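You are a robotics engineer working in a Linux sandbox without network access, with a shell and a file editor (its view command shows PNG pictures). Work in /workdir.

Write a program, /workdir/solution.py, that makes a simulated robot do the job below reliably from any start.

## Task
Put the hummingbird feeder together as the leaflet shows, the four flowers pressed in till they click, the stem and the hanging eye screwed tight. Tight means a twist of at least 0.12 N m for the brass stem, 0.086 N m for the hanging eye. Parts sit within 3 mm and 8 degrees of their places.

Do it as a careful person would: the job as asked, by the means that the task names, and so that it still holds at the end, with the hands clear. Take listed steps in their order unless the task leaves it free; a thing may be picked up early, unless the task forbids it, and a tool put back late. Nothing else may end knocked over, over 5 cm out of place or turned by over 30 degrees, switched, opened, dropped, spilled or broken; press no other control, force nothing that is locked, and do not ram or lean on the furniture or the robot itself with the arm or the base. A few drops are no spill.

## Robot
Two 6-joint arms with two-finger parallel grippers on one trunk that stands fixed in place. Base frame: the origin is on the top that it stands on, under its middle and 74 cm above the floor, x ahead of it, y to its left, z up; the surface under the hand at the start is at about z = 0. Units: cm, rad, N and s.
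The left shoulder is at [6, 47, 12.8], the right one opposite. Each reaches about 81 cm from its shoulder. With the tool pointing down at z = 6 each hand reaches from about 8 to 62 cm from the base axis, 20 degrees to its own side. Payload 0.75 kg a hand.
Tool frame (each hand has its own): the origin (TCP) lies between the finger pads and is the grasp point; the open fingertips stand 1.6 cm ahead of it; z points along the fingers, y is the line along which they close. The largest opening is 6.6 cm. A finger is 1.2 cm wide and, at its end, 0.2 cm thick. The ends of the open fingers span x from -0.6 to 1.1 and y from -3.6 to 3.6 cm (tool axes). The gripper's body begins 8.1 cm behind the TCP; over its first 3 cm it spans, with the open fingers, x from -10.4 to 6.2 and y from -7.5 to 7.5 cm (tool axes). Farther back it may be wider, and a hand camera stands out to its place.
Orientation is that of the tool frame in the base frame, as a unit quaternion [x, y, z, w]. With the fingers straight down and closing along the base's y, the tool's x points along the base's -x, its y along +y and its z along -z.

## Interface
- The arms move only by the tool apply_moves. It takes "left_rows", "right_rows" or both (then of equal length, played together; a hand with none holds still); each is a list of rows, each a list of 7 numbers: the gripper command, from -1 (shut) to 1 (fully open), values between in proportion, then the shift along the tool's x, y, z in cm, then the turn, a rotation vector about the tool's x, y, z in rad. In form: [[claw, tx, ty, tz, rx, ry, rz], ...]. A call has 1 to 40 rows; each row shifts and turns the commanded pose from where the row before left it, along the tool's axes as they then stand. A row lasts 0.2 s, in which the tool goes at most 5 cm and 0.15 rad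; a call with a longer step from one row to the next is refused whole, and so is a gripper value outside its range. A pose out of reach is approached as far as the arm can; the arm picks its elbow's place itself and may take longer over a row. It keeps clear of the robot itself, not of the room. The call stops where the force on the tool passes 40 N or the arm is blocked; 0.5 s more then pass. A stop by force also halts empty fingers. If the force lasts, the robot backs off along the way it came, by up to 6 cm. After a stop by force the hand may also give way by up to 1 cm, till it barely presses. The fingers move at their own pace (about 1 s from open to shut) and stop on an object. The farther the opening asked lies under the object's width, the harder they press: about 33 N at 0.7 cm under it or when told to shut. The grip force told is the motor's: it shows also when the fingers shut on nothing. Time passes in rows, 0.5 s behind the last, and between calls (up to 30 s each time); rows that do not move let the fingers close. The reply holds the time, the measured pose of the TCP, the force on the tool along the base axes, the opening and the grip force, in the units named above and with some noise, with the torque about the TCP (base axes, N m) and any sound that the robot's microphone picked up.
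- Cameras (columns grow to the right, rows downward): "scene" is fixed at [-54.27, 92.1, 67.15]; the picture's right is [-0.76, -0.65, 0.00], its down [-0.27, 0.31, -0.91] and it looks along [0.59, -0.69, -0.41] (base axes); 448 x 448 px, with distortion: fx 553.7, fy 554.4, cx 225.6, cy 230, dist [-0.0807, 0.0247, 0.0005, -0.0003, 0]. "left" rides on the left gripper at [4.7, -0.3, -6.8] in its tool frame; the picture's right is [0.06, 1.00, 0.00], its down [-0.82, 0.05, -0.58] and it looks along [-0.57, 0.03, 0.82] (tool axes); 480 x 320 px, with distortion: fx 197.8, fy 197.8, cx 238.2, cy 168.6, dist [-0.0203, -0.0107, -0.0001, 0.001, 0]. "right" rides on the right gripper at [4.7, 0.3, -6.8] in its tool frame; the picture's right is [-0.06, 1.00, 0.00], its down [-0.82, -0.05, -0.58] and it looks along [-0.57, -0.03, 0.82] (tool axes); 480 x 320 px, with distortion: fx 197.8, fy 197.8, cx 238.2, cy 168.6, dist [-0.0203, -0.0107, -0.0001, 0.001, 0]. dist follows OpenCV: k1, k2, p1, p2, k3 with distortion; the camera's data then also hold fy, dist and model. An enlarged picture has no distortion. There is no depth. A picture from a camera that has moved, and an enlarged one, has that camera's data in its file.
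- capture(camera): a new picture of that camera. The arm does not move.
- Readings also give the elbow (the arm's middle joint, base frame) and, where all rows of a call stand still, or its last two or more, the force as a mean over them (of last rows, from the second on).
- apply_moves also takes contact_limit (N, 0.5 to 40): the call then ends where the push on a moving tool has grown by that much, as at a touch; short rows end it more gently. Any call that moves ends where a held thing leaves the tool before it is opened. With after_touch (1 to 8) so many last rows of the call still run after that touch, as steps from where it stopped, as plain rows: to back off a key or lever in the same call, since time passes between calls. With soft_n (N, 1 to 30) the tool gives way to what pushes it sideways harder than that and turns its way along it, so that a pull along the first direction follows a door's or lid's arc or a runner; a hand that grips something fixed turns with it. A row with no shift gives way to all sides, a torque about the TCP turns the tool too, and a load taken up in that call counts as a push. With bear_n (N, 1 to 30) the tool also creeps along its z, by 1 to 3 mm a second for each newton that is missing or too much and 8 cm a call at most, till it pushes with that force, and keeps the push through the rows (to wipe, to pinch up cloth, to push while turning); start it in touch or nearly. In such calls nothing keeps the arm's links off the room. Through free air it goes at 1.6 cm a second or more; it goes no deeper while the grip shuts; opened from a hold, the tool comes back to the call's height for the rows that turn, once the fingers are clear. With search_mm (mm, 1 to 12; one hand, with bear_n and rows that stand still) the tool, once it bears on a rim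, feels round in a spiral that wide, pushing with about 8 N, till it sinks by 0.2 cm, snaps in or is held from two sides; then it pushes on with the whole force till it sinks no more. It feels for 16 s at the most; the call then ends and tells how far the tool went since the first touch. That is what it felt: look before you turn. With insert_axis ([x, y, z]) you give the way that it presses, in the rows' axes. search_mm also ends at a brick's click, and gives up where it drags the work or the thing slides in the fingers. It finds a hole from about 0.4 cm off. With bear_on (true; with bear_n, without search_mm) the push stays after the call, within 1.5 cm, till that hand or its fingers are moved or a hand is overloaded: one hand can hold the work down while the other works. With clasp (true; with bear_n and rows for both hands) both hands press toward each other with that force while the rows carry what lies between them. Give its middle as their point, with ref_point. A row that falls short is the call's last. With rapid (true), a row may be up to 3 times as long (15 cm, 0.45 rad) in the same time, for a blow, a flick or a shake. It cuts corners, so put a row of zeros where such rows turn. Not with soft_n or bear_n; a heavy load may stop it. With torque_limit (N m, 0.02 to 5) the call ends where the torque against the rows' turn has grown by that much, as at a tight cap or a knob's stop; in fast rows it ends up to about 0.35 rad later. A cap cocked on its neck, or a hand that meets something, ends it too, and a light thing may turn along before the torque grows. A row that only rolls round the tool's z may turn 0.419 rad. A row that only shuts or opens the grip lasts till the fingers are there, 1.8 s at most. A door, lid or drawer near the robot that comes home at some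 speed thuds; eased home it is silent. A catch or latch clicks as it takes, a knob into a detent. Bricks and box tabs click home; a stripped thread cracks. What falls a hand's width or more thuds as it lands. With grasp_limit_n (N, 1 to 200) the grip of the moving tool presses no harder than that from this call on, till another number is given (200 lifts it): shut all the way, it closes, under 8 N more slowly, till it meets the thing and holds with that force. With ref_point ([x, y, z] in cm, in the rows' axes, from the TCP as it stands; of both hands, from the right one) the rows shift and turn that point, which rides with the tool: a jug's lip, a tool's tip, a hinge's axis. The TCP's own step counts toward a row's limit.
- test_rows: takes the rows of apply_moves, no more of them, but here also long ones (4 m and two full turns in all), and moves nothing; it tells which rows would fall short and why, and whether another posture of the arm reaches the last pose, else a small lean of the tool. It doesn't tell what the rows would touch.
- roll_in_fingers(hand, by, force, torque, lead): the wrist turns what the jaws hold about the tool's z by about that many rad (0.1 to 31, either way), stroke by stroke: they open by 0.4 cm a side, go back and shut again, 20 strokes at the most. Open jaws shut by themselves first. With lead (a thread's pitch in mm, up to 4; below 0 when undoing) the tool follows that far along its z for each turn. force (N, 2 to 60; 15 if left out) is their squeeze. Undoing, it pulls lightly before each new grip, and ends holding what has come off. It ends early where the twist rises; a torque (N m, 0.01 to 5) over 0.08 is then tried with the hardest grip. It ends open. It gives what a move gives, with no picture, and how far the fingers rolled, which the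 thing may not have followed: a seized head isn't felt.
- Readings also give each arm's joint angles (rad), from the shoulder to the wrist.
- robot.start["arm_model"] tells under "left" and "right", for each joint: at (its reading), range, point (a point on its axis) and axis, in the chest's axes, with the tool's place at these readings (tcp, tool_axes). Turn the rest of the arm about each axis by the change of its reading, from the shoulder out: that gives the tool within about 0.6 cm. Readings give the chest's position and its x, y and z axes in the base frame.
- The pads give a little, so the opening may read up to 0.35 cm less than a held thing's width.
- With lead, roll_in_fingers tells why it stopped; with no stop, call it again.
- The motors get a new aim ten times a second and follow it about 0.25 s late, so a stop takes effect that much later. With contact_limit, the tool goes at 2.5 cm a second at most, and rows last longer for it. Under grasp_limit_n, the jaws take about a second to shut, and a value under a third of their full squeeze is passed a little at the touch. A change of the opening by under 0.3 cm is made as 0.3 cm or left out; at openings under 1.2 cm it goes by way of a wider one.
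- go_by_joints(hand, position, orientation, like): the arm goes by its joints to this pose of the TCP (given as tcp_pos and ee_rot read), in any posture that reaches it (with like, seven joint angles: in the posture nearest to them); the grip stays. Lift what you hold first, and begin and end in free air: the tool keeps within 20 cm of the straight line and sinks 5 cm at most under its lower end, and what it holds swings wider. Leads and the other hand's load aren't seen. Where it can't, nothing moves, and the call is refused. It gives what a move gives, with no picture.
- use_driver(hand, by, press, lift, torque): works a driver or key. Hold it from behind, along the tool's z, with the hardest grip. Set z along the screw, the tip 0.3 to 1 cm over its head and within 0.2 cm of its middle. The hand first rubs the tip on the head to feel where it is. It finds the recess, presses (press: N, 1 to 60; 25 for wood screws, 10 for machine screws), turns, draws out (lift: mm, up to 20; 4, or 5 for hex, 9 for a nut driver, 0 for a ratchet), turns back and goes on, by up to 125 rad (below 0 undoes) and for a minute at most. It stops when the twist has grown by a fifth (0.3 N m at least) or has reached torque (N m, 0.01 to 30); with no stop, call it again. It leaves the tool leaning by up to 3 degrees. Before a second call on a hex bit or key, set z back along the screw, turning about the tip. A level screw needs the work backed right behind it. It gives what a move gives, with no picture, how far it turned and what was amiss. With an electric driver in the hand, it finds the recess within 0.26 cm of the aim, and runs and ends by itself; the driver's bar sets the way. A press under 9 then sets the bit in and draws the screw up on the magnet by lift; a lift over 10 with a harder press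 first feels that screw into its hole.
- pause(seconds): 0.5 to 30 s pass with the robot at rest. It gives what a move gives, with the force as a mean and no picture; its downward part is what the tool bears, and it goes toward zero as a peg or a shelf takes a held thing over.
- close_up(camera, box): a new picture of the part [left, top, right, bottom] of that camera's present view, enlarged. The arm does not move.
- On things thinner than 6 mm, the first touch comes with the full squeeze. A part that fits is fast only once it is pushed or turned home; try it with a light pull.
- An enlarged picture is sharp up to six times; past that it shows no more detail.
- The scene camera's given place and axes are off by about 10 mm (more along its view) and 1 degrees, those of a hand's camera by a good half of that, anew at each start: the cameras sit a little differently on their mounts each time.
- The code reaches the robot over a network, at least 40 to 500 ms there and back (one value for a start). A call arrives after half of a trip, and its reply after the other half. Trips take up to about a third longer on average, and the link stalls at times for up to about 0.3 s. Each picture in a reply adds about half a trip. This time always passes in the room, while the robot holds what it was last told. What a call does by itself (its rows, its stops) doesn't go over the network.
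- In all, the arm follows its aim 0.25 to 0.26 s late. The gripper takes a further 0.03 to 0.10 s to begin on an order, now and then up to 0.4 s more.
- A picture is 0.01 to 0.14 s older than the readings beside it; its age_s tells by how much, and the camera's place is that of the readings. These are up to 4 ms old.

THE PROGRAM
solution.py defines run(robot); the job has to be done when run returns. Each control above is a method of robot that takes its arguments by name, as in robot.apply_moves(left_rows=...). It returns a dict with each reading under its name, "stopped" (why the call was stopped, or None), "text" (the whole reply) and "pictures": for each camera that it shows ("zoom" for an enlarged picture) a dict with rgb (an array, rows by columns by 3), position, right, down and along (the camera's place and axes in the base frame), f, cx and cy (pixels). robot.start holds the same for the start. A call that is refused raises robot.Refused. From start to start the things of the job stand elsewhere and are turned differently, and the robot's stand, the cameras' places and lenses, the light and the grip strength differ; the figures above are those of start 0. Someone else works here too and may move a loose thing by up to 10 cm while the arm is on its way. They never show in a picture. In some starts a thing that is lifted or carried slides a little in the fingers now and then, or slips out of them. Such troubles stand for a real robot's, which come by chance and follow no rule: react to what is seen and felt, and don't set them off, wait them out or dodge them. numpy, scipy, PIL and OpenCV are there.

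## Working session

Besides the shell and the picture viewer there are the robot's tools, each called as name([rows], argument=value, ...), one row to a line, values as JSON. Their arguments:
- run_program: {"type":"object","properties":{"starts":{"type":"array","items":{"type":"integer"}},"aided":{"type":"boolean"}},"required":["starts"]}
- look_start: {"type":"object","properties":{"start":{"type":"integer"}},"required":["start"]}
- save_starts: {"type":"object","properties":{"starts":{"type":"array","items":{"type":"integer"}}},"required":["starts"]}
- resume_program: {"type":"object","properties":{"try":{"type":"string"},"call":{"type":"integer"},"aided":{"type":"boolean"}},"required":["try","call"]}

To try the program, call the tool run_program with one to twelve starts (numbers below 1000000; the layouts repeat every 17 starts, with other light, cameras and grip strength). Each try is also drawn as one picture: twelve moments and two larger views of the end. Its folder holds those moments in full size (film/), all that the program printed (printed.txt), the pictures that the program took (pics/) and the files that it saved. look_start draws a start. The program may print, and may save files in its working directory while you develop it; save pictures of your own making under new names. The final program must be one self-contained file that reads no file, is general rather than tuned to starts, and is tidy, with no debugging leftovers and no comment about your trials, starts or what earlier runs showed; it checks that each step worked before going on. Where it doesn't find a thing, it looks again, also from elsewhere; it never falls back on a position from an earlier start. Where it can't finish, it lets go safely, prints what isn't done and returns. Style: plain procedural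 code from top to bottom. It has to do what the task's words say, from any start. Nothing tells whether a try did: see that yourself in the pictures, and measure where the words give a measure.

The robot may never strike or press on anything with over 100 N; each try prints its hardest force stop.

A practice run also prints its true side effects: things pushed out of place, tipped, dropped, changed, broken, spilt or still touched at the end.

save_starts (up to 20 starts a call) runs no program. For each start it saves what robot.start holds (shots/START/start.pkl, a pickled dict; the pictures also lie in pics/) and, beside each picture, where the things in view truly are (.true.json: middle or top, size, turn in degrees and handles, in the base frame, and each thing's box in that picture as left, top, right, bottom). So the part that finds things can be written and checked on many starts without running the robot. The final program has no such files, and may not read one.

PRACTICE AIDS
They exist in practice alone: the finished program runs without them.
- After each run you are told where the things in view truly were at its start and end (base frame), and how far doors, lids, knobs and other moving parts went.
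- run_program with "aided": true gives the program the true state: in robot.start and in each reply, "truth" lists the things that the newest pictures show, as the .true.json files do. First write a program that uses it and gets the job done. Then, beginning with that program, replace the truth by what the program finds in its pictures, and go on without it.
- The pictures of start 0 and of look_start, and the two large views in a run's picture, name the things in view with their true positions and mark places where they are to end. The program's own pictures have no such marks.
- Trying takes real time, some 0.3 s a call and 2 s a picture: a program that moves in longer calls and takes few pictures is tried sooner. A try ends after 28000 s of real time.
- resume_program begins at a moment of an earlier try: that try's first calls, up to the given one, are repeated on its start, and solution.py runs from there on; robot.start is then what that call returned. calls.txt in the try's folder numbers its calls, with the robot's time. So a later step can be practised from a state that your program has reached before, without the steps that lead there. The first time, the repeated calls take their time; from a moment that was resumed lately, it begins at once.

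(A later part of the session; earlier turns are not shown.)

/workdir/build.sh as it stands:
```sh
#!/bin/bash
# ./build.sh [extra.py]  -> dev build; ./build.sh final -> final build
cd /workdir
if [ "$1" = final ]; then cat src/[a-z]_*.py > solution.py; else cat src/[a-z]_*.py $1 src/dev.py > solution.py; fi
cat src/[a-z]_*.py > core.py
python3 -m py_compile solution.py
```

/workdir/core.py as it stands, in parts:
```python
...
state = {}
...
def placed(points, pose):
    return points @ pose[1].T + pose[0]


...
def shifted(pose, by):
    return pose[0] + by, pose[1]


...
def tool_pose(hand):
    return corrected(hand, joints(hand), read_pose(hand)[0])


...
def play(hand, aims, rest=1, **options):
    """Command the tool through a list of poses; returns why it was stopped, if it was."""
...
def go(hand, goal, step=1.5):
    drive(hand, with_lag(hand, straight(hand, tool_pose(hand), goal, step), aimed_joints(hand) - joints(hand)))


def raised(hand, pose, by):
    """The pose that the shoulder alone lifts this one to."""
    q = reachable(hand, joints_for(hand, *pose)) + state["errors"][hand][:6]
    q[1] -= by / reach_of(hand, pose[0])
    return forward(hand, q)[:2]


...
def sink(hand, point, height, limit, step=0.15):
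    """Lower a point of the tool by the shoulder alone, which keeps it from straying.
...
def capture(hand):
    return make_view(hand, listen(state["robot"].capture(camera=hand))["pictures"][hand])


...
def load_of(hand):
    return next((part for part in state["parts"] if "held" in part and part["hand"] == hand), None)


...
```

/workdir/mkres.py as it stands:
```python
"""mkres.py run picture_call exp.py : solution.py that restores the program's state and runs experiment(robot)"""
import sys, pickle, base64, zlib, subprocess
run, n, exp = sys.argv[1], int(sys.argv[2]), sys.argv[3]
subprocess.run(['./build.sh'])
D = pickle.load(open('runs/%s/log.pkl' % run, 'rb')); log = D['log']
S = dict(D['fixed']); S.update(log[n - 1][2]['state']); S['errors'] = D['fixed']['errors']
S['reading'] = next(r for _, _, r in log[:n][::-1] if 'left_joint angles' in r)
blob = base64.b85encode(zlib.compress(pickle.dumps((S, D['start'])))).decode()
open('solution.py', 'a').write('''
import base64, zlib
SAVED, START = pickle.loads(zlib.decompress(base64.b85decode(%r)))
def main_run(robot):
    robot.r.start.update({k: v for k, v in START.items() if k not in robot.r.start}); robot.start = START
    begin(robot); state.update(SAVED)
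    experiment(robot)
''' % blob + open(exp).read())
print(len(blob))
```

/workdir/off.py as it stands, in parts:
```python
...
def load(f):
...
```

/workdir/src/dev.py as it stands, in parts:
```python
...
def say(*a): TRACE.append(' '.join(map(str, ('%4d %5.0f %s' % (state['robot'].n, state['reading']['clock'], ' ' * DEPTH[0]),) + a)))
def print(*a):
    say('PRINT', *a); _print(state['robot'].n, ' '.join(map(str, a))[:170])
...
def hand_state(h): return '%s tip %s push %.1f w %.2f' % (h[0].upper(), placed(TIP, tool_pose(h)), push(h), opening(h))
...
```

```bash
cd /workdir && cat src/c_pictures.py src/d_shapes.py src/e_fitting.py
```

```text
# ---------------------------------------------------------------- pictures

def make_view(hand, picture):
    """A picture without distortion, with its colour maps and the arm's posture."""
    rgb = picture["rgb"]
    lens = np.array([[picture["f"], 0, picture["cx"]], [0, picture.get("fy", picture["f"]), picture["cy"]], [0, 0, 1]])
    if "dist" in picture:
        maps = cv2.initUndistortRectifyMap(lens, np.array(picture["dist"], float), None, lens, rgb.shape[1::-1], cv2.CV_32F)
        rgb = cv2.remap(rgb, *maps, cv2.INTER_CUBIC, borderMode=cv2.BORDER_REPLICATE)
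    axes = np.column_stack([picture["right"], picture["down"], picture["along"]])
    return {"hand": hand, "q": joints(hand), "lens": lens, "opening": opening(hand), "zoom": max(1.0, lens[0, 0] / 210),
            "rgb": cv2.GaussianBlur(rgb.astype(np.float32), (0, 0), 0.6), "tcp": read_pose(hand)[0],
            "read": (np.array(picture["position"], float), Rotation.from_matrix(axes).as_matrix())}


def capture(hand):
    return make_view(hand, listen(state["robot"].capture(camera=hand))["pictures"][hand])


def look(hand, points):
    """An enlargement of where these points show, unless they fill the picture anyway, and the whole picture."""
    view = capture(hand)
    pixels, size = project(view, points), np.array(view["rgb"].shape[1::-1])
    half = size * max((np.ptp(pixels, axis=0) / size).max() * 0.6, 0.13)
    if half[0] > 0.36 * size[0]:
        return [view]
    middle = np.clip((pixels.min(axis=0) + pixels.max(axis=0)) / 2, half, size - half)
    box = [int(edge) for edge in (*(middle - half), *(middle + half))]
    return [make_view(hand, state["robot"].close_up(camera=hand, box=box)["pictures"]["zoom"]), view]


def hiding(view, clouds):
    """The view with what lies behind these clouds of points left out."""
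    mask = np.zeros(view["rgb"].shape[:2], np.uint8)
    for cloud in clouds:
        pixels = project(view, cloud)
        if (pixels > -999).all():
            cv2.fillConvexPoly(mask, cv2.convexHull(pixels.round().astype(np.int32)), 1)
    return dict(view, covered=cv2.dilate(mask, np.ones((7, 7))) > 0)


def true_cameras(hand, q, pos, rot, errors):
    """Camera poses as read (one or many), corrected by joint offsets and the mount's error."""
    read_pos, read_rot, _ = forward(hand, q)
    true_pos, true_rot, _ = forward(hand, q + errors[:6])
    back = np.swapaxes(read_rot, -1, -2)
    offset = back @ (pos - read_pos)[..., None] + errors[6:9, None]
    return true_pos + (true_rot @ offset)[..., 0], true_rot @ turn(errors[9:]) @ back @ rot


def camera(view):
    if "camera" not in view:
        view["camera"] = true_cameras(view["hand"], view["q"], *view["read"], state["errors"][view["hand"]])
    return view["camera"]


def tool_at(view):
    return corrected(view["hand"], view["q"], view["tcp"])


def project(view, points, pose=None):
    """Pixels of base-frame points; far outside the picture for points behind the camera."""
    pos, rot = pose or camera(view)
    image = (points - pos) @ rot @ view["lens"].T
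    return np.where(image[..., 2:] > 1, image[..., :2] / np.maximum(image[..., 2:], 1), -9999.0)


def at_height(view, pixels, z):
    """Where the rays through these pixels meet a level plane."""
    pos, rot = camera(view)
    rays = np.concatenate([pixels, np.ones_like(pixels[..., :1])], axis=-1) @ np.linalg.inv(view["lens"]).T @ rot.T
    return pos + rays * (z - pos[2]) / np.minimum(rays[..., 2:], -0.05)


def sample(image, pixels, outside=np.nan):
    return map_coordinates(image, np.moveaxis(pixels, -1, 0)[::-1], order=1, cval=outside, output=np.float32)


def tints(rgb):
    """Log ratios red/green and green/blue, and log brightness."""
    red, green, blue = np.moveaxis(np.log(rgb + 8), -1, 0)
    return red - green, green - blue, np.maximum(red, green)


def learn_wood(hand, views):
    """Note how this camera renders the table top; all colours are judged against it."""
    warm, gold, light = np.concatenate([np.reshape(tints(v["rgb"]), (3, -1))[:, ::7] for v in views], axis=1)
    wood = (warm > 0.08) & (warm < 0.45) & (gold > 0.2) & (gold < 0.8) & (light > 4.4)
    state["wood"][hand] = np.median([warm[wood], gold[wood], light[wood]], axis=1)


def surfaces(warm, gold, light):
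    """Maps that are above zero where tints, taken against the wood's, show each kind of surface."""
    return {"yellow": np.minimum(gold - 0.3, warm + 0.4),
            "brass": np.minimum(gold - 0.15, warm + 0.4),
            "green": np.minimum(-0.42 - warm, gold + 0.45),
            "red": np.minimum(warm - 0.7 * gold - 0.24, light + 1.5),
            "pale": np.min([-0.15 - gold, light + 0.9, 0.15 - warm], axis=0),
            "wood": np.min([0.25 - gold, gold + 0.15, 0.22 - warm, warm + 0.3, light + 1.0], axis=0)}


def against_wood(view):
    return np.array(tints(view["rgb"])) - state["wood"][view["hand"]][:, None, None]


def colours(view):
    if "colours" not in view:
        view["colours"] = surfaces(*against_wood(view))
    return view["colours"]


def finger_mask(view):
    """True where the fingers, at their present opening, cover the picture."""
    if "fingers" not in view:
        pos, rot = tool_at(view)
        mask = np.zeros(view["rgb"].shape[:2], np.uint8)
        for finger in finger_points(view["opening"]):
            points = pos + finger[finger[:, 2] > -6.5] @ rot.T
            cam_pos, cam_rot = camera(view)
            pixels = project(view, points[(points - cam_pos) @ cam_rot[:, 2] > 1.2])
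            cv2.fillConvexPoly(mask, cv2.convexHull(pixels.round().astype(np.int32)), 1)
        grow = 2 * int(view["lens"][0, 0] / 100) + 1
        view["fingers"] = cv2.dilate(mask, np.ones((grow, grow))) > 0
    return view["fingers"]


def in_sight(view, points, pixels):
    """Which points lie in the picture and are hidden neither by the fingers nor by what they hold."""
    pos, rot = tool_at(view)
    local = (points - pos) @ rot
    mask = finger_mask(view)
    inside = np.all((pixels > 3) & (pixels < np.subtract(mask.shape[::-1], 4)), axis=1)
    x, y = np.where(inside, pixels.T, 0).astype(int)
    between = (abs(local[:, 1]) < view["opening"] / 2 - 0.05) & (local[:, 2] < 1.5)
    return inside & (between | ~mask[y, x]) & ~view.get("covered", np.zeros_like(mask))[y, x]


def finger_points(width):
    """Points on the outline of each finger, in the tool frame."""
    points = []
    for z in (1.55, 0.6, -0.5, -1.7, -3.0, -4.2, -6.0, -7.5):
        half, thick = min(0.5 + 0.42 * (1.55 - z), 2.85), min(0.22 + 0.38 * (1.55 - z), 2.3)
        points += [(0.3 + x, width / 2 + y, z) for x in (-half, 0, half) for y in (0, thick)]
    return np.array(points), np.array(points) * [1, -1, 1]


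def blobs(view, score, z):
    """Whole patches where score is above zero: middle pixel, area at height z, fill, share of wood round them."""
    fine = cv2.resize(score, None, fx=3, fy=3, interpolation=cv2.INTER_LINEAR) > 0
    hidden, wood = finger_mask(view).astype(np.float32), colours(view)["wood"]
    pos, rot = camera(view)
    found = []
    for outline in cv2.findContours(fine.astype(np.uint8), cv2.RETR_EXTERNAL, cv2.CHAIN_APPROX_SIMPLE)[0]:
        hull = cv2.convexHull(outline)
        moments = cv2.moments(hull)
        if moments["m00"] < 90:
            continue
        middle = (np.array([moments["m10"], moments["m01"]]) / moments["m00"] + 0.5) / 3 - 0.5
        rim = (hull[:, 0] + 0.5) / 3 - 0.5
        ray = at_height(view, middle, z) - pos
        if sample(hidden, rim + 2 * unit(rim - middle), 1).max() > 0 or ray[2] > -0.45 * np.linalg.norm(ray):
            continue
        depth = ray @ rot[:, 2]
        found.append({"pixel": middle, "fill": cv2.contourArea(outline) / moments["m00"],
                      "area": moments["m00"] / 9 * (depth / view["lens"][0, 0]) ** 2 * depth / np.linalg.norm(ray),
                      "on wood": np.mean(sample(wood, rim + 4 * unit(rim - middle), 0) > 0)})
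    return found


# ---------------------------------------------------------------- shapes

# Cross sections (radius, height) of the parts, which are round but for the details in part_edges.
SECTIONS = {
    "dish": [[(0, 0.25), (0.9, 0.25), (0.9, 4.4), (0.7, 4.7), (0.3, 4.7), (0.3, 5.9), (0, 5.9)]],
    "cover": [[(0.98, 0.9), (2, 0.9), (2, 0), (7.6, 0), (7.6, 0.9), (7.4, 1.1), (1.72, 1.1), (1.72, 2.7), (0.98, 2.7)],
              [(9.15, 0), (9.55, 0), (9.55, 0.5), (9.15, 0.5)]],
    "flower": [[(0, 0), (0.32, 0), (0.45, 0.88), (0.83, 0.95), (1.17, 1.45), (1.27, 2.15), (1.15, 2.15),
                (0.6, 1.52), (0.5, 2.0), (0.19, 2.1), (0.19, 1.2), (0, 1.2)]],
    "stem": [[(0.3, 0), (1.35, 0), (1.35, 1.4), (0.7, 1.4), (0.7, 8.5), (0.3, 8.5), (0.3, 11.4), (0, 11.4), (0, 1), (0.3, 1)]],
    "moat": [[(0.35, 0), (2.5, 0), (2.7, 2), (2.4, 2), (2.3, 0.3), (0.8, 0.3), (0.8, 2), (0.35, 2)]],
    "eye": [[(0.3, 0), (0.95, 0), (0.95, 1.6), (0, 1.6), (0, 0.9), (0.3, 0.9)]]}
DISH_WALL = [(6.4, 0.25), (6.7, 0), (7.0, 2.7), (6.8, 2.7)]  # clear, so it hides nothing
PETALS = (1.45, 0.174, 2.2)  # mean radius, its swing and the height of the flower's rim
RING = (1.17, 0.23, 2.9)  # the eye's ring: radius, the wire's radius and the height of its middle
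PORT_RADIUS, PORTS = 0.5, 4.7 * about(2, np.arange(4) * np.pi / 2)[:, :, 0] + 1.1 * UP
LENGTH = {"dish": 5.9, "cover": 2.7, "flower": 2.2, "stem": 11.4, "moat": 2.0, "eye": 4.3}
RADIUS = {"dish": 7.0, "cover": 9.6, "flower": 1.5, "stem": 1.35, "moat": 2.7, "eye": 1.4}
COLOUR = {"dish": "pale", "cover": "red", "flower": "yellow", "stem": "brass", "moat": "green", "eye": "brass"}
SYMMETRY = {"cover": 4, "flower": 5, "eye": 2}
CELL = 0.05


def circle(radius, height, count=None):
    angle = np.linspace(0, 2 * np.pi, count or int(14 + 22 * np.sqrt(radius)), endpoint=False)
    return np.column_stack([radius * np.cos(angle), radius * np.sin(angle), np.full_like(angle, height)])


def crease(points):
    """Edge rows (point, direction, radius, slope, side) of a sharp closed edge."""
    along = unit(np.roll(points, -1, axis=0) - np.roll(points, 1, axis=0))
    return np.column_stack([points, along, np.tile([0, 0, 1], (len(points), 1))])


def flanks(points, along, radius, slope):
    """Edge rows of both outlines of a round surface whose axis runs through these points."""
    rows = np.column_stack([points, np.broadcast_to(along, points.shape), radius + 0 * points[:, 0], slope + 0 * points[:, 0]])
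    return np.vstack([np.column_stack([rows, np.full(len(rows), side)]) for side in (-1, 1)])


def petals():
    points = circle(1, 0, 60)
    return points * (PETALS[0] + PETALS[1] * np.cos(5 * np.arctan2(points[:, 1:2], points[:, :1]))) + PETALS[2] * UP


def ring():
    return circle(RING[0], 0, 40)[:, [0, 2, 1]] + RING[2] * UP


def cover_marks():
    """Edge rows of what shows how the cover is turned: its spokes and its ports."""
    ways = heading(np.pi / 4 + np.arange(4) * np.pi / 2)
    spokes = [flanks(np.outer(np.arange(7.8, 9, 0.1), way) + 0.25 * UP, way, 0.27, 0) for way in ways]
    return np.vstack(spokes + [crease(circle(PORT_RADIUS, 0) + port) for port in PORTS])


def part_edges(kind):
    rows = []
    for section in map(np.array, SECTIONS[kind] + [DISH_WALL] * (kind == "dish")):
        sides = np.roll(section, -1, axis=0) - section
        bends = np.sum(unit(sides) * unit(np.roll(sides, 1, axis=0)), axis=1)
        for (radius, z), (out, up), bend in zip(section, sides, bends):
            if radius > 0 and bend < 0.75 and not (kind == "flower" and z > 2.1):
                rows.append(crease(circle(radius, z)))
            if radius > 0 and up > 0.25:
                share = np.linspace(0, 1, int(3 + 5 * up ** 0.7))[1:-1]
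                rows.append(flanks(np.outer(z + up * share, UP), UP, radius + out * share, -out / up))
    if kind == "cover":
        rows.append(cover_marks())
    if kind == "flower":
        rows.append(crease(petals()))
    if kind == "eye":
        rows.append(flanks(ring(), crease(ring())[:, 3:6], RING[1], 0))
    return np.vstack(rows)


@cache
def skin(kind):
    """Points all over a part's surface."""
    step, points = max(LENGTH[kind], 2 * RADIUS[kind]) / 40, []
    for section in map(np.array, SECTIONS[kind] + [DISH_WALL + [(0, 0)]] * (kind == "dish")):
        for start, end in zip(section, np.roll(section, -1, axis=0)):
            for radius, z in np.linspace(start, end, int(np.linalg.norm(end - start) / step) + 1, endpoint=False):
                points.append(circle(radius, z, int(6.3 * radius / step) + 1))
    if kind == "flower":
        points += [petals() * [share, share, 1] for share in (0.9, 0.95, 1)]
    if kind == "eye":
        points += [ring() + RING[1] * way for way in np.vstack([np.eye(3), -np.eye(3)])]
    return np.vstack(points)


@cache
def shape(*stack):
    """Edges and cross-section map of parts (kind, height) that share an axis."""
    edges, solid = [], np.zeros((int(20 / CELL), int(10 / CELL)), np.uint8)
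    for kind, z in stack:
        rows = part_edges(kind) + z * np.eye(9)[2]
        edges.append(rows[rows[:, 2] > 3] if kind == "dish" and len(stack) > 1 else rows)
        for section in SECTIONS[kind]:
            cv2.fillPoly(solid, [np.round(np.add(section, [0, z + 0.5]) / CELL).astype(np.int32)], 1)
    return {"stack": stack, "edges": np.vstack(edges), "solid": cv2.erode(solid, np.ones((3, 3))) > 0,
            "middle": UP * (stack[0][1] + LENGTH[stack[0][0]] / 2)}


def single(kind):
    return shape((kind, 0))


# ---------------------------------------------------------------- fitting shapes to pictures

def outline(model, pose, view, anywhere=False):
    """The edge points of a shape that the camera sees: points, normals of their sight planes, pixels,
    normals in the picture, pixels per cm along these, and which rows of the shape they are."""
    cam_pos, cam_rot = camera(view)
    lens = (cam_pos - pose[0]) @ pose[1]
    points, axis, (radius, slope, side) = model["edges"][:, :3], model["edges"][:, 3:6], model["edges"].T[6:, :, None]
    along = np.sum((points - lens) * axis, axis=1, keepdims=True)
    across = points - lens - along * axis
    cos = -(slope * along + radius) / np.linalg.norm(across, axis=1, keepdims=True)
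    out = cos * unit(across) + side * np.sqrt(np.maximum(1 - cos ** 2, 1e-6)) * np.cross(axis, unit(across))
    points, normals = points + radius * out, unit(out + slope * axis) @ pose[1].T
    sight = points + np.geomspace(0.1, np.linalg.norm(np.ptp(points, axis=0)), 30)[:, None, None] * unit(lens - points)
    cells = np.stack([np.hypot(sight[..., 0], sight[..., 1]), sight[..., 2] + 0.5], axis=-1) / CELL
    cells = np.clip(cells + 0.5, 0, np.subtract(model["solid"].shape[::-1], 1)).astype(int)
    hidden = model["solid"][cells[..., 1], cells[..., 0]]
    if model["stack"][0][0] == "eye":
        hidden |= np.hypot(np.hypot(sight[..., 0], sight[..., 2] - RING[2]) - RING[0], sight[..., 1]) < 0.93 * RING[1]
    points = points @ pose[1].T + pose[0]
    pixels = project(view, points)
    rows = np.flatnonzero(~hidden.any(axis=0) & (abs(cos[:, 0]) < 0.97)
                          & (pixels[:, 0] > -999 if anywhere else in_sight(view, points, pixels)))
    flat = normals[rows] @ cam_rot[:, :2]
    scale = view["lens"][0, 0] / np.linalg.norm(flat, axis=1) / ((points[rows] - cam_pos) @ cam_rot[:, 2])
    return points[rows], normals[rows], pixels[rows], unit(flat), scale, rows


def middle_of(model, pose):
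    return pose[0] + pose[1] @ model["middle"]


def nearest_edges(view, pixels, normals, reach):
    """Offsets along the normals to the best edge within about reach pixels, and how clear each is (0 to 1)."""
    step = max(0.5, reach / 10, 0.3 * view["zoom"])
    offsets = step * np.arange(-int(2 * reach / step) - 3, int(2 * reach / step) + 4)
    strips = (pixels[:, None] + offsets[:, None] * normals[:, None])
    beside = 0.7 * view["zoom"] * normals[:, None, ::-1] * [1, -1]
    colour = sum(cv2.remap(view["rgb"], np.float32(strips + k * beside), None, cv2.INTER_LINEAR,
                           borderMode=cv2.BORDER_REPLICATE) for k in (-1, 0, 1)) / 3
    change = np.linalg.norm(colour[:, 2:] - colour[:, :-2], axis=2) * view["zoom"] / step
    change /= np.sqrt(np.linalg.norm(colour[:, 1:-1], axis=2) + 40)
    before, here, after = change[:, :-2], change[:, 1:-1], change[:, 2:]
    peaks = offsets[2:-2] + step * (after - before) / np.maximum(4 * here - 2 * before - 2 * after, 1e-6)
    clear = np.where((here > before) & (here >= after), here ** 2 / (here ** 2 + 1), 0)
    best = np.arange(len(pixels)), np.argmax(clear * np.exp(-0.5 * (peaks / reach) ** 2), axis=1)
    return np.where(clear[best] > 0, peaks[best], 0), clear[best]


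def fit(model, pose, views, shift, twist, axes=np.eye(3)):
    """The pose that lays a shape's edges on those of the pictures, and the share of its edges that are found.
    shift and twist say how far off the given pose may be, along and about the axes."""
    expected, middle = pose, middle_of(model, pose)
    stiffness = block_diag(*(axes / np.square(give) @ axes.T for give in (shift, twist)))
    for reach in np.geomspace(3.0, 0.7, 9):
        centre = middle_of(model, pose)
        matrix = stiffness.copy()
        pull = -stiffness @ np.concatenate([centre - middle, turn_between(expected[1], pose[1])])
        found = []
        for view in views:
            points, normals, pixels, flat, scale, _ = outline(model, pose, view)
            if len(points) > 5:
                noise = view["zoom"] ** 0.7
                off, clear = nearest_edges(view, pixels, flat, reach * noise)
                weight = clear / (1 + (off / (0.7 * reach * noise)) ** 2) ** 2
                slopes = np.column_stack([normals, np.cross(points - centre, normals)]) * scale[:, None]
                matrix += slopes.T * weight @ slopes / (1.5 * noise) ** 2
                pull += slopes.T * weight @ off / (1.5 * noise) ** 2
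                found += list(clear * np.exp(-0.5 * (off / noise) ** 2))
        change = np.linalg.solve(matrix, pull)
        rot = turn(change[3:]) @ pose[1]
        pose = centre + change[:3] - rot @ model["middle"], rot
    return pose, sum(found) / (len(found) + 10)


def clues(view, colour, step):
    """A coarse map, in cells of step pixels, of the edges' direction (doubled), the colour's match and what is in sight."""
    match = colours(view)[colour]
    small = [cv2.resize(np.float32(image), None, fx=1 / step, fy=1 / step, interpolation=cv2.INTER_AREA)
             for image in (view["rgb"], match, finger_mask(view) & (match < 0.1) | view.get("covered", False))]
    level = np.sqrt(np.linalg.norm(small[0], axis=2, keepdims=True) + 40)
    slope = (cv2.Sobel(small[0], -1, 1, 0) + 1j * cv2.Sobel(small[0], -1, 0, 1)) / level / 4
    doubled = (slope ** 2).sum(axis=2) / ((abs(slope) ** 2).sum(axis=2) + 2)
    field = np.dstack([doubled.real, doubled.imag, np.tanh(small[1] / 0.1), np.ones_like(small[1])]) * (small[2] < 0.3)[..., None]
    return np.pad(cv2.GaussianBlur(np.float32(field), (0, 0), 0.6), ((1, 1), (1, 1), (0, 0)))


def silhouette(view, points, step):
    """The cells, of step pixels, that a cloud of points covers, and those just round it."""
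    cells = np.clip((project(view, points) + 0.5) // step, -60, max(view["rgb"].shape) // step + 60).astype(int)
    corner, mask = cells.min(axis=0) - 4, np.zeros(np.ptp(cells, axis=0) + 9, np.uint8)
    mask[tuple((cells - corner).T)] = 1
    mask = cv2.morphologyEx(mask, cv2.MORPH_CLOSE, np.ones((3, 3)))
    return np.argwhere(mask) + corner, np.argwhere(cv2.dilate(mask, np.ones((5, 5))) > mask) + corner


def search(model, poses, view, within, level=UP):
    """Slide each pose, by up to within cm across the level, to where it suits the picture best.
    Returns (score, pose), the best first."""
    kind, height = model["stack"][0]
    cam_pos, cam_rot = camera(view)
    per_cm = view["lens"][0, 0] / max((middle_of(model, poses[0]) - cam_pos) @ cam_rot[:, 2], 3)
    step = max(1.0, per_cm * max(0.07 * np.sqrt(RADIUS[kind]), within / 20))
    field = clues(view, COLOUR[kind], step)
    span = int(within * per_cm / step)
    offsets = np.argwhere(np.hypot(*np.ogrid[-span:span + 1, -span:span + 1]) <= span) - span

    def under(cells):
        x, y = np.moveaxis(np.clip(cells + offsets[:, None] + 1, 0, np.subtract(field.shape[1::-1], 1)), -1, 0)
        return field[y, x]

    found = []
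    for pose in poses:
        pixels, flat = outline(model, pose, view, anywhere=True)[2:4]
        some = slice(None, None, len(pixels) // 200 + 1)
        doubled, edges = (flat[some] @ [1, 1j]) ** 2, under(((pixels[some] + 0.5) // step).astype(int))
        score = (edges[..., 0] @ doubled.real + edges[..., 1] @ doubled.imag) / (edges[..., 3].sum(axis=1) + 0.15 * len(doubled) + 1)
        area, halo = (under(cells[::len(cells) // 150 + 1]) for cells in silhouette(view, placed(skin(kind) + height * UP, pose), step))
        for cells, worth in ((area, 0.4 * area[..., 2]), (halo, -0.8 * np.maximum(halo[..., 2], 0))):
            score += worth.sum(axis=1) / (cells[..., 3].sum(axis=1) + 0.15 * cells.shape[1])
        middle = middle_of(model, pose)
        ray = cam_rot @ np.linalg.solve(view["lens"], np.append(project(view, middle) + step * offsets[score.argmax()], 1))
        found.append((score.max(), shifted(pose, cam_pos + ray * ((middle - cam_pos) @ level) / (ray @ level) - middle)))
    return sorted(found, key=lambda each: -each[0])


def locate(model, poses, views, within, shift, twist, axes=np.eye(3)):
    """The best fit near any of these poses, and the share of its edges that are found."""
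    found = search(model, poses, views[0], within, axes[:, 2])
    if within > 1:
        found = search(model, [pose for _, pose in found[:6]], views[0], within / 3, axes[:, 2])
    fits = [fit(model, pose, views, shift, twist, axes) for _, pose in found[:3]]
    return max(fits, key=lambda each: each[1])


def spun(pose, kind, step=None):
    """A pose with all the turns about the part's axis that look different."""
    step = step or 0.25 / RADIUS[kind]
    count = int(np.pi / SYMMETRY[kind] / step) if kind in SYMMETRY else 0
    return [(pose[0], pose[1] @ about(2, step * k)) for k in range(-count, count + 1)]
```

```bash
cd /workdir && cat > x47.py <<'E'

def experiment(robot):
    hand = 'right'
    r = robot.capture(camera='right'); say([(t['name'], t['centre'], t['tilt'], t.get('foot_top_z')) for t in r['truth'] if 'flower' in t['name'] or 'cover' in t['name'] or 'dish' in t['name']])
    robot.close_up(camera='right', box=[180, 100, 330, 200])
    robot.apply_moves(right_rows=ROWS)
    r = robot.capture(camera='right'); say([(t['name'], t['centre'], t['tilt'], t.get('foot_top_z')) for t in r['truth'] if 'flower' in t['name'] or 'cover' in t['name'] or 'dish' in t['name']])
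E
python3 - <<'E'
import pickle
D=pickle.load(open('/workdir/runs/046_start10/log.pkl','rb'))
for n in (361,362,363): print(D['log'][n-1][1], D['log'][n-1][2]['right_tcp_pos'], D['log'][n-1][2].get('stopped'))
open('/workdir/x47.py','a').write('ROWS = %r\n' % D['log'][362][1]['right_rows'])
for e in D['events']:
    if e[0]==343: print(e[1], e[2][0], e[2][1][:,0], e[2][1][:,2])
print([ (t['name'],t['centre'],t.get('turn')) for t in D['log'][342][2]['truth']])
E
python3 mkres.py 046_start10 343 x47.py
```

```text
{'right_rows': [[-1.0, -0.013161432609559424, -0.034099165761669596, 0.24901699018114157, 0.005333508912504931, 0.0006543530790380724, 0.00037149879679200526], [-1.0, 0.0, 0.0, 0.0, 0.0, 0.0, 0.0]]} [15.41, -1.9, 6.29] None
{'right_rows': [[-1.0, -0.013158057123707153, -0.034090189654028075, 0.2489527188355783, 0.005332131850306332, 0.0006541841311832342, 0.0003714028792717729], [-1.0, 0.0, 0.0, 0.0, 0.0, 0.0, 0.0]]} [15.38, -1.91, 6.02] None
{'right_rows': [[-1.0, -0.013163272793236798, -0.0341040592372065, 0.24905202850950686, 0.005334259635303136, 0.0006544451830886816, 0.0003715510874361224], [-1.0, 0.0, 0.0, 0.0, 0.0, 0.0, 0.0]]} [15.69, -0.79, 8.96] stopped in row 2 (right hand): the force on the tool passed its limit at 197 N (the readings are from after the stop); the commanded pose is now the measured one
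sight_held [16.75798882 -1.59985803  5.01526135] [ 0.81971545 -0.57197532  0.03017973] [-0.02484815  0.01712936  0.99954447]
sight_feeder [19.69787634 -1.11333717 -0.03851865] [0.99488788 0.10089464 0.00428729] [-0.00501817  0.00699137  0.99996297]
aim [15.43346767 -1.5712955   6.00577051] [-0.99985323  0.00187227  0.01702997] [-0.01702215  0.00411762 -0.99984663]
[('nectar dish', [19.5, -1.1, 3.0], None), ('feeder cover', [19.5, -1.2, 3.5], None), ('ant moat', [43.1, 6.4, 1.0], None), ('feeder flower', [9.8, -12.2, 1.1], None), ('feeder flower', [19.9, -5.8, 3.4], None), ('feeder flower', [44.3, -10.6, 1.1], None), ('feeder flower', [16.5, -1.6, 6.1], None), ('brass stem', [31.1, -15.7, 7.3], None), ('hanging eye', [4.4, -19.8, 2.2], None), ('small drying block', [28.7, -20.0, 1.3], None), ('feeder leaflet', [60.4, 3.8, 13.3], None)]
21055
```

resume_program(try="046_start10", call=362, aided=true)

```text
start 10: the program ran to its end; ended at 702 s after 4 calls; force stops 0; side effects: hf flower3 is still touched; picture: runs/047_start10/film.png
truly, at the start (base frame, cm): nectar dish middle [28.5, 10.6, 3.0], turned 154.0 degrees; feeder cover middle [31.3, 41.4, 1.4], turned -100.0 degrees; ant moat middle [43.1, 6.4, 1.0], turned 172.0 degrees; feeder flower middle [26.2, -4.5, 1.1], turned -30.0 degrees; feeder flower middle [13.8, -19.8, 1.1], turned -19.0 degrees; feeder flower middle [44.3, -10.6, 1.1], turned -151.0 degrees; feeder flower middle [35.3, -3.6, 1.1], turned -101.0 degrees; brass stem middle [31.1, -15.7, 7.3], turned 95.0 degrees; hanging eye middle [15.2, -0.8, 0.7], turned 180.0 degrees; small drying block middle [28.7, -20.0, 1.3], turned -85.0 degrees; feeder leaflet middle [60.4, 3.8, 13.3], turned -96.0 degrees
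truly, at the end (base frame, cm): nectar dish middle [19.5, -1.1, 3.0], turned -115.0 degrees; feeder cover middle [19.4, -1.2, 3.5], turned -84.0 degrees; ant moat middle [43.1, 6.4, 1.0], turned 172.0 degrees; feeder flower middle [9.8, -12.2, 1.1], turned -121.0 degrees; feeder flower middle [19.9, -5.9, 3.4], turned 11.0 degrees; feeder flower middle [44.3, -10.6, 1.1], turned -151.0 degrees; feeder flower middle [14.7, -1.7, 3.6], turned -162.0 degrees; brass stem middle [31.1, -15.7, 7.3], turned 95.0 degrees; hanging eye middle [4.4, -19.8, 2.2], turned 120.0 degrees; small drying block middle [28.7, -20.0, 1.3], turned -85.0 degrees; feeder leaflet middle [60.4, 3.8, 13.3], turned -96.0 degrees
4 calls 4 real 4 cpu 1 clock 670.4
```

```bash
cd /workdir && cat runs/047_start10/trace.txt | cut -c1-700; python3 - <<'E'
import pickle,cv2,numpy as np
D=pickle.load(open('/workdir/runs/047_start10/log.pkl','rb'))
ims=[cv2.imdecode(p['rgb'],1) for _,_,r in D['log'] for p in r['pictures'].values()]
cv2.imwrite('/workdir/m1.png',np.hstack([cv2.resize(i,(600,400)) for i in ims]))
print({k:v for k,v in D['log'][2][2].items() if k.startswith('right')})
E
```

```text
   1   670  [('nectar dish', [19.5, -1.1, 3.0], 0, [0.0, 5.9]), ('feeder cover', [19.5, -1.2, 3.5], 0, [2.1, 4.8]), ('feeder flower', [9.8, -12.2, 1.1], 0, [0.0, 2.2]), ('feeder flower', [19.9, -5.8, 3.4], 0, [2.3, 4.5]), ('feeder flower', [44.3, -10.6, 1.1], 0, [0.0, 2.2]), ('feeder flower', [14.7, -1.6, 4.1], 2, [2.9, 5.2])]
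   4   670  [('nectar dish', [19.5, -1.1, 3.0], 0, [0.0, 5.9]), ('feeder cover', [19.4, -1.2, 3.5], 0, [2.1, 4.8]), ('feeder flower', [9.8, -12.2, 1.1], 0, [0.0, 2.2]), ('feeder flower', [19.9, -5.9, 3.4], 0, [2.3, 4.5]), ('feeder flower', [44.3, -10.6, 1.1], 0, [0.0, 2.2]), ('feeder flower', [14.7, -1.7, 3.6], 2, [2.4, 4.7])]
{'right_tcp_pos': [15.35, -1.99, 5.51], 'right_ee_rot': [0.054, 0.998, -0.008, -0.031], 'right_wrist_force': [-4.5, -15.5, 0.2], 'right_moment': [0.36, -0.07, -0.08], 'right_grip_width': 2.67, 'right_grasp_force': 33.0, 'right_joint angles': [1.34, 0.466, 0.0, 1.497, 0.063, 1.206, 1.424], 'right_elbow': [10.32, -28.68, 36.9], "right joints allow a turn about the tool's z of": [1.571, -4.363]}
```

View /workdir/m1.png

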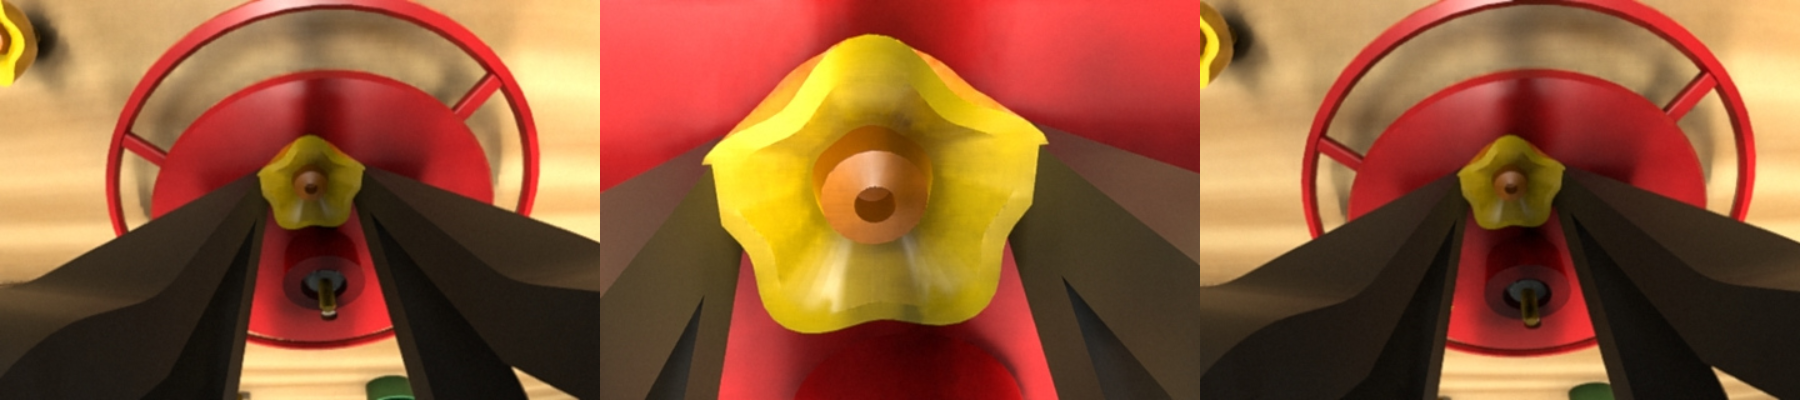

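```bash
cd /workdir && cat > x48.py <<'E'

def experiment(robot):
    hand = 'right'; state['reading'] = robot.pause(seconds=0.5)
    state['aim'][hand] = AIM
    flower = load_of(hand); foot = flower['held'][0]; rng = np.random.default_rng(1)
    def true():
        r = robot.capture(camera='right'); F = [t for t in r['truth'] if 'cover' in t['name']][0]
        T = min((t for t in r['truth'] if 'flower' in t['name']), key=lambda t: np.linalg.norm(t['centre'] - placed(foot, tool_pose(hand))))
        say(F['centre'], T['centre'], T['tilt'], T['foot_top_z'], hand_state(hand))
    for k in range(14):
        true()
        for j in range(3):
            a = state['aim'][hand]
            poses = []
            for i in range(6):
                d = np.append(rng.normal(0, 0.45, 2), 0)
                poses += [shifted(a, d * 0.5), shifted(a, d), shifted(a, d), shifted(a, d * 0.5), a, a]
            if play(hand, poses): true(); return
        z = placed(foot, tool_pose(hand))[2]
        if z < 2.75:
            go(hand, raised(hand, tool_pose(hand), 0.1))
            sink(hand, foot, 2.9, 10, 0.25)
        elif k % 2: sink(hand, foot, z - 0.1, 10, 0.1)
    true()
E
python3 - <<'E'
import pickle, numpy as np
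from scipy.spatial.transform import Rotation as R
D=pickle.load(open('/workdir/runs/046_start10/log.pkl','rb'))
p,r=D['log'][342][2]['state']['aim']['right']
for _,kw,_ in D['log'][343:362]:
    for row in kw.get('right_rows',[]):
        p=p+r@row[1:4]; r=r@R.from_rotvec(row[4:]).as_matrix()
open('/workdir/x48.py','a').write('AIM = np.array(%r), np.array(%r)\n' % (p.tolist(), r.tolist())); print(p)
E
python3 mkres.py 046_start10 343 x48.py
```

```text
[15.22094004 -1.76075933  5.53325687]
21055
```

resume_program(try="046_start10", call=362, aided=true)

```text
start 10: the program ran to its end; ended at 1139 s after 118 calls; force stops 0; side effects: hf flower3 is still touched; picture: runs/048_start10/film.png
truly, at the start (base frame, cm): nectar dish middle [28.5, 10.6, 3.0], turned 154.0 degrees; feeder cover middle [31.3, 41.4, 1.4], turned -100.0 degrees; ant moat middle [43.1, 6.4, 1.0], turned 172.0 degrees; feeder flower middle [26.2, -4.5, 1.1], turned -30.0 degrees; feeder flower middle [13.8, -19.8, 1.1], turned -19.0 degrees; feeder flower middle [44.3, -10.6, 1.1], turned -151.0 degrees; feeder flower middle [35.3, -3.6, 1.1], turned -101.0 degrees; brass stem middle [31.1, -15.7, 7.3], turned 95.0 degrees; hanging eye middle [15.2, -0.8, 0.7], turned 180.0 degrees; small drying block middle [28.7, -20.0, 1.3], turned -85.0 degrees; feeder leaflet middle [60.4, 3.8, 13.3], turned -96.0 degrees
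truly, at the end (base frame, cm): nectar dish middle [19.5, -1.0, 3.0], turned -110.0 degrees; feeder cover middle [19.6, -1.0, 4.3], turned -83.0 degrees; ant moat middle [43.1, 6.4, 1.0], turned 172.0 degrees; feeder flower middle [9.8, -12.2, 1.1], turned -121.0 degrees; feeder flower middle [20.2, -5.7, 4.2], turned 13.0 degrees; feeder flower middle [44.3, -10.6, 1.1], turned -151.0 degrees; feeder flower middle [14.9, -1.6, 4.2], turned -165.0 degrees; brass stem middle [31.1, -15.7, 7.3], turned 95.0 degrees; hanging eye middle [4.4, -19.8, 2.2], turned 120.0 degrees; small drying block middle [28.7, -20.0, 1.3], turned -85.0 degrees; feeder leaflet middle [60.4, 3.8, 13.3], turned -96.0 degrees
118 calls 118 real 474 cpu 1 clock 1138.3
```

```bash
cd /workdir && cat runs/048_start10/trace.txt | cut -c1-170
```

```text
   2   700  [19.5, -1.2, 3.5] [14.7, -1.6, 4.0] 2 [2.9, 5.2] R tip [15.08 -1.54  4.26] push 0.8 w 2.67
   3   700  heard: snap
   6   727  sink: True gap 0.03 R tip [15.04 -1.59  4.17] push 1.3 w 2.67
   7   727  [19.4, -1.2, 4.0] [14.7, -1.6, 4.0] 0 [2.9, 5.1] R tip [15.04 -1.59  4.17] push 1.3 w 2.67
  11   754  sink: True gap 0.06 R tip [15.13 -1.4   5.13] push 2.2 w 2.67
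  12   754  [19.5, -1.0, 5.0] [14.8, -1.4, 5.0] 2 [3.8, 6.1] R tip [15.13 -1.4   5.13] push 2.2 w 2.67
  16   780  [19.4, -1.3, 4.7] [14.7, -1.7, 4.7] 1 [3.5, 5.8] R tip [14.99 -1.66  4.82] push -4.1 w 2.67
  21   808  sink: True gap 0.05 R tip [15.04 -1.37  4.91] push -1.8 w 2.67
  22   808  [19.5, -1.0, 5.0] [14.8, -1.4, 4.7] 2 [3.6, 5.9] R tip [15.04 -1.37  4.91] push -1.8 w 2.67
  26   834  [19.6, -1.0, 5.1] [15.0, -1.4, 4.7] 5 [3.4, 5.9] R tip [15.18 -1.34  4.83] push 3.4 w 2.67
  42   876  sink: True gap -0.06 R tip [15.09 -1.66  4.05] push -2.1 w 2.67
  43   876  [19.6, -1.3, 4.3] [14.9, -1.7, 3.9] 4 [2.7, 5.2] R tip [15.09 -1.66  4.05] push -2.1 w 2.67
  54   913  sink: True gap 0.06 R tip [15.11 -1.67  4.2 ] push -1.7 w 2.65
  55   913  [19.5, -1.3, 4.1] [14.8, -1.7, 4.1] 0 [3.0, 5.2] R tip [15.11 -1.67  4.2 ] push -1.7 w 2.65
  59   940  sink: True gap 0.07 R tip [15.13 -1.63  4.21] push -2.1 w 2.65
  60   940  [19.5, -1.2, 4.1] [14.8, -1.6, 4.1] 1 [3.0, 5.2] R tip [15.13 -1.63  4.21] push -2.1 w 2.65
  64   965  [19.4, -1.3, 4.6] [14.7, -1.6, 4.6] 1 [3.4, 5.7] R tip [15.02 -1.66  4.69] push -5.7 w 2.65
  78  1005  sink: True gap -0.12 R tip [15.19 -1.59  4.81] push -1.4 w 2.65
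  79  1005  [19.6, -1.2, 4.7] [14.9, -1.6, 4.7] 2 [3.5, 5.8] R tip [15.19 -1.59  4.81] push -1.4 w 2.65
  83  1031  [19.6, -1.3, 4.0] [14.9, -1.7, 4.0] 1 [2.8, 5.1] R tip [15.24 -1.75  4.09] push -5.4 w 2.65
  94  1067  sink: True gap -0.03 R tip [15.16 -1.68  4.11] push -0.9 w 2.65
  95  1067  [19.5, -1.2, 4.0] [14.8, -1.7, 4.0] 1 [2.9, 5.1] R tip [15.16 -1.68  4.11] push -0.9 w 2.65
  99  1094  sink: True gap -0.13 R tip [15.37 -1.66  4.01] push -0.6 w 2.65
 100  1094  [19.7, -1.1, 4.0] [15.1, -1.7, 3.9] 0 [2.8, 5.0] R tip [15.37 -1.66  4.01] push -0.6 w 2.65
 117  1138  sink: True gap 0.03 R tip [15.19 -1.59  4.35] push 2.0 w 2.65
 118  1138  [19.6, -1.0, 4.3] [14.9, -1.6, 4.2] 1 [3.1, 5.4] R tip [15.19 -1.59  4.35] push 2.0 w 2.65
```

```bash
cd /workdir && python3 - <<'E'
import pickle
D=pickle.load(open('/workdir/runs/046_start10/log.pkl','rb'))
open('/workdir/solution.py','w').write('''
def run(robot):
    r = robot.apply_moves(right_rows=%r)
    print(r['text'])
    r = robot.pause(seconds=2)
    print(r['text'])
''' % D['log'][362][1]['right_rows'])
E
grep -c . runs/046_start10/calls.txt; sed -n 358,366p runs/046_start10/calls.txt | cut -c1-200; grep -n "slip\|left the tool" runs/046_*/trace.txt runs/035_*/trace.txt | cut -c1-170
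```

```text
706
358 693.6 s apply_moves
359 694.9 s apply_moves
360 696.2 s apply_moves
361 697.6 s apply_moves
362 698.9 s apply_moves
363 700.4 s apply_moves
364 702.2 s apply_moves
365 703.5 s apply_moves
366 710.9 s apply_moves
runs/046_start5/trace.txt:8:  68   176    stopped: stopped in row 3 (left hand): the held thing left the tool; the commanded pose is now the 
runs/046_start5/trace.txt:9:  68   178    PRINT While lifting: the left arm was stopped: stopped in row 3 (left hand): the held thing left the tool; the commanded pose is
```

resume_program(try="046_start10", call=362, aided=true)

```text
start 10: the program ran to its end; ended at 704 s after 2 calls; force stops 1, the hardest at 197 N; side effects: hf flower3 on the floor; picture: runs/049_start10/film.png
truly, at the start (base frame, cm): nectar dish middle [28.5, 10.6, 3.0], turned 154.0 degrees; feeder cover middle [31.3, 41.4, 1.4], turned -100.0 degrees; ant moat middle [43.1, 6.4, 1.0], turned 172.0 degrees; feeder flower middle [26.2, -4.5, 1.1], turned -30.0 degrees; feeder flower middle [13.8, -19.8, 1.1], turned -19.0 degrees; feeder flower middle [44.3, -10.6, 1.1], turned -151.0 degrees; feeder flower middle [35.3, -3.6, 1.1], turned -101.0 degrees; brass stem middle [31.1, -15.7, 7.3], turned 95.0 degrees; hanging eye middle [15.2, -0.8, 0.7], turned 180.0 degrees; small drying block middle [28.7, -20.0, 1.3], turned -85.0 degrees; feeder leaflet middle [60.4, 3.8, 13.3], turned -96.0 degrees
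truly, at the end (base frame, cm): nectar dish middle [11.8, 9.0, 3.0], turned -106.0 degrees; feeder cover middle [11.8, 9.0, 3.5], turned -64.0 degrees; ant moat middle [43.1, 6.4, 1.0], turned 172.0 degrees; feeder flower middle [9.8, -12.2, 1.1], turned -121.0 degrees; feeder flower middle [51.3, 16.1, 0.9], turned -91.0 degrees; feeder flower middle [44.3, -10.6, 1.1], turned -151.0 degrees; brass stem middle [31.1, -15.7, 7.3], turned 95.0 degrees; hanging eye middle [4.4, -19.8, 2.2], turned 120.0 degrees; small drying block middle [28.7, -20.0, 1.3], turned -85.0 degrees; feeder leaflet middle [60.4, 3.8, 13.3], turned -96.0 degrees
clock: 700.4
left_tcp_pos: [32.25, 37.44, 25.65]
left_ee_rot: [-0.009, 0.999, -0.032, 0.003]
left_wrist_force: [-0.1, 0.6, -0.7]
left_moment: [0.01, -0.02, 0.02]
left_grip_width: 5.63
left_grasp_force: 0.1
left_joint angles: [0.307, -0.278, 0.0, 1.772, 0.059, 1.623, 0.326]
left_elbow: [3.61, 47.8, 43.3]
right_tcp_pos: [15.7, -0.79, 8.96]
right_ee_rot: [0.054, 0.998, 0.036, -0.024]
right_wrist_force: [-1.4, -0.5, -6.4]
right_moment: [-0.09, -0.1, 0.05]
right_grip_width: 0.0
right_grasp_force: 25.5
right_joint angles: [1.339, 0.408, 0.0, 1.47, 0.063, 1.201, 1.424]
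right_elbow: [10.0, -30.08, 38.01]
right joints allow a turn about the tool's z of: [1.571, -4.363]
chest position: [0.01, -0.01, 12.81]
chest axes: [[1.0, 0.0, 0.0], [0.0, 1.0, 0.0], [0.0, 0.0, 1.0]]
heard: pop, thud, thud
stops so far: 1, the hardest at 197 N
stopped in row 2 (right hand): the force on the tool passed its limit at 197 N (the readings are from after the stop); the commanded pose is now the measured one
clock: 703.4
left_tcp_pos: [32.25, 37.44, 25.65]
left_ee_rot: [-0.009, 0.999, -0.032, 0.003]
left_wrist_force: [0.5, -1.3, 0.0]
left_mean force: [0.27, 0.09, 0.09]
left_moment: [-0.01, 0.0, 0.02]
left_grip_width: 5.63
left_grasp_force: 0.1
left_joint angles: [0.307, -0.278, 0.0, 1.772, 0.059, 1.623, 0.326]
left_elbow: [3.61, 47.8, 43.3]
right_tcp_pos: [15.72, -0.68, 9.18]
right_ee_rot: [0.054, 0.998, 0.039, -0.023]
right_wrist_force: [-0.4, 2.4, -5.5]
right_mean force: [0.04, 1.51, -6.21]
right_moment: [-0.06, -0.09, 0.02]
right_grip_width: 0.0
right_grasp_force: 25.4
right_joint angles: [1.339, 0.405, 0.0, 1.468, 0.065, 1.201, 1.424]
right_elbow: [10.0, -30.19, 37.99]
chest position: [0.01, -0.01, 12.81]
chest axes: [[1.0, 0.0, 0.0], [0.0, 1.0, 0.0], [0.0, 0.0, 1.0]]
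heard: thud
stops so far: 1, the hardest at 197 N
```

```bash
cd /workdir && cat > mkv.py <<'E'
import pickle, sys
D=pickle.load(open('/workdir/runs/046_start10/log.pkl','rb'))
open('/workdir/solution.py','w').write('''
import numpy as np
ROWS = np.array(%r)
def show(r): print(r['clock'], r['right_tcp_pos'], r['right_wrist_force'], r['right_grip_width'], [l for l in r['text'].splitlines() if l.startswith('heard') or l.startswith('stopped')])
def run(robot):
    %s
''' % (D['log'][362][1]['right_rows'], sys.argv[1]))
E
python3 mkv.py "show(robot.apply_moves(right_rows=(ROWS * [1, 1.001, 1.001, 1.001, 1.001, 1.001, 1.001]).tolist()))"
```

```text
(no output)
```

resume_program(try="046_start10", call=362, aided=true)

```text
start 10: the program ran to its end; ended at 701 s after 1 calls; force stops 1, the hardest at 197 N; side effects: hf flower3 on the floor; picture: runs/050_start10/film.png
truly, at the start (base frame, cm): nectar dish middle [28.5, 10.6, 3.0], turned 154.0 degrees; feeder cover middle [31.3, 41.4, 1.4], turned -100.0 degrees; ant moat middle [43.1, 6.4, 1.0], turned 172.0 degrees; feeder flower middle [26.2, -4.5, 1.1], turned -30.0 degrees; feeder flower middle [13.8, -19.8, 1.1], turned -19.0 degrees; feeder flower middle [44.3, -10.6, 1.1], turned -151.0 degrees; feeder flower middle [35.3, -3.6, 1.1], turned -101.0 degrees; brass stem middle [31.1, -15.7, 7.3], turned 95.0 degrees; hanging eye middle [15.2, -0.8, 0.7], turned 180.0 degrees; small drying block middle [28.7, -20.0, 1.3], turned -85.0 degrees; feeder leaflet middle [60.4, 3.8, 13.3], turned -96.0 degrees
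truly, at the end (base frame, cm): nectar dish middle [11.8, 9.0, 3.0], turned -106.0 degrees; feeder cover middle [11.8, 9.0, 3.5], turned -64.0 degrees; ant moat middle [43.1, 6.4, 1.0], turned 172.0 degrees; feeder flower middle [9.8, -12.2, 1.1], turned -121.0 degrees; feeder flower middle [36.8, 12.0, 1.8], turned 78.0 degrees; feeder flower middle [44.3, -10.6, 1.1], turned -151.0 degrees; brass stem middle [31.1, -15.7, 7.3], turned 95.0 degrees; hanging eye middle [4.4, -19.8, 2.2], turned 120.0 degrees; small drying block middle [28.7, -20.0, 1.3], turned -85.0 degrees; feeder leaflet middle [60.4, 3.8, 13.3], turned -96.0 degrees
700.4 [15.7, -0.79, 8.96] [-1.4, -0.5, -6.4] 0.0 ['heard: pop, thud, thud', 'stopped in row 2 (right hand): the force on the tool passed its limit at 197 N (the readings are from after the stop); the commanded pose is now the measured one']
```

```bash
cd /workdir && python3 mkv.py "show(robot.apply_moves(right_rows=(ROWS * [1, 1.05, 1.05, 1.05, 1.05, 1.05, 1.05]).tolist()))"
```

```text
(no output)
```

resume_program(try="046_start10", call=362, aided=true)

```text
start 10: the program ran to its end; ended at 700 s after 1 calls; force stops 0; side effects: hf flower3 is still touched; picture: runs/051_start10/film.png
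truly, at the start (base frame, cm): nectar dish middle [28.5, 10.6, 3.0], turned 154.0 degrees; feeder cover middle [31.3, 41.4, 1.4], turned -100.0 degrees; ant moat middle [43.1, 6.4, 1.0], turned 172.0 degrees; feeder flower middle [26.2, -4.5, 1.1], turned -30.0 degrees; feeder flower middle [13.8, -19.8, 1.1], turned -19.0 degrees; feeder flower middle [44.3, -10.6, 1.1], turned -151.0 degrees; feeder flower middle [35.3, -3.6, 1.1], turned -101.0 degrees; brass stem middle [31.1, -15.7, 7.3], turned 95.0 degrees; hanging eye middle [15.2, -0.8, 0.7], turned 180.0 degrees; small drying block middle [28.7, -20.0, 1.3], turned -85.0 degrees; feeder leaflet middle [60.4, 3.8, 13.3], turned -96.0 degrees
truly, at the end (base frame, cm): nectar dish middle [19.5, -1.1, 3.0], turned -115.0 degrees; feeder cover middle [19.4, -1.2, 3.5], turned -84.0 degrees; ant moat middle [43.1, 6.4, 1.0], turned 172.0 degrees; feeder flower middle [9.8, -12.2, 1.1], turned -121.0 degrees; feeder flower middle [19.9, -5.8, 3.4], turned 11.0 degrees; feeder flower middle [44.3, -10.6, 1.1], turned -151.0 degrees; feeder flower middle [14.7, -1.7, 3.6], turned -162.0 degrees; brass stem middle [31.1, -15.7, 7.3], turned 95.0 degrees; hanging eye middle [4.4, -19.8, 2.2], turned 120.0 degrees; small drying block middle [28.7, -20.0, 1.3], turned -85.0 degrees; feeder leaflet middle [60.4, 3.8, 13.3], turned -96.0 degrees
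700.2 [15.35, -2.01, 5.53] [-4.8, -15.0, -1.3] 2.67 []
```

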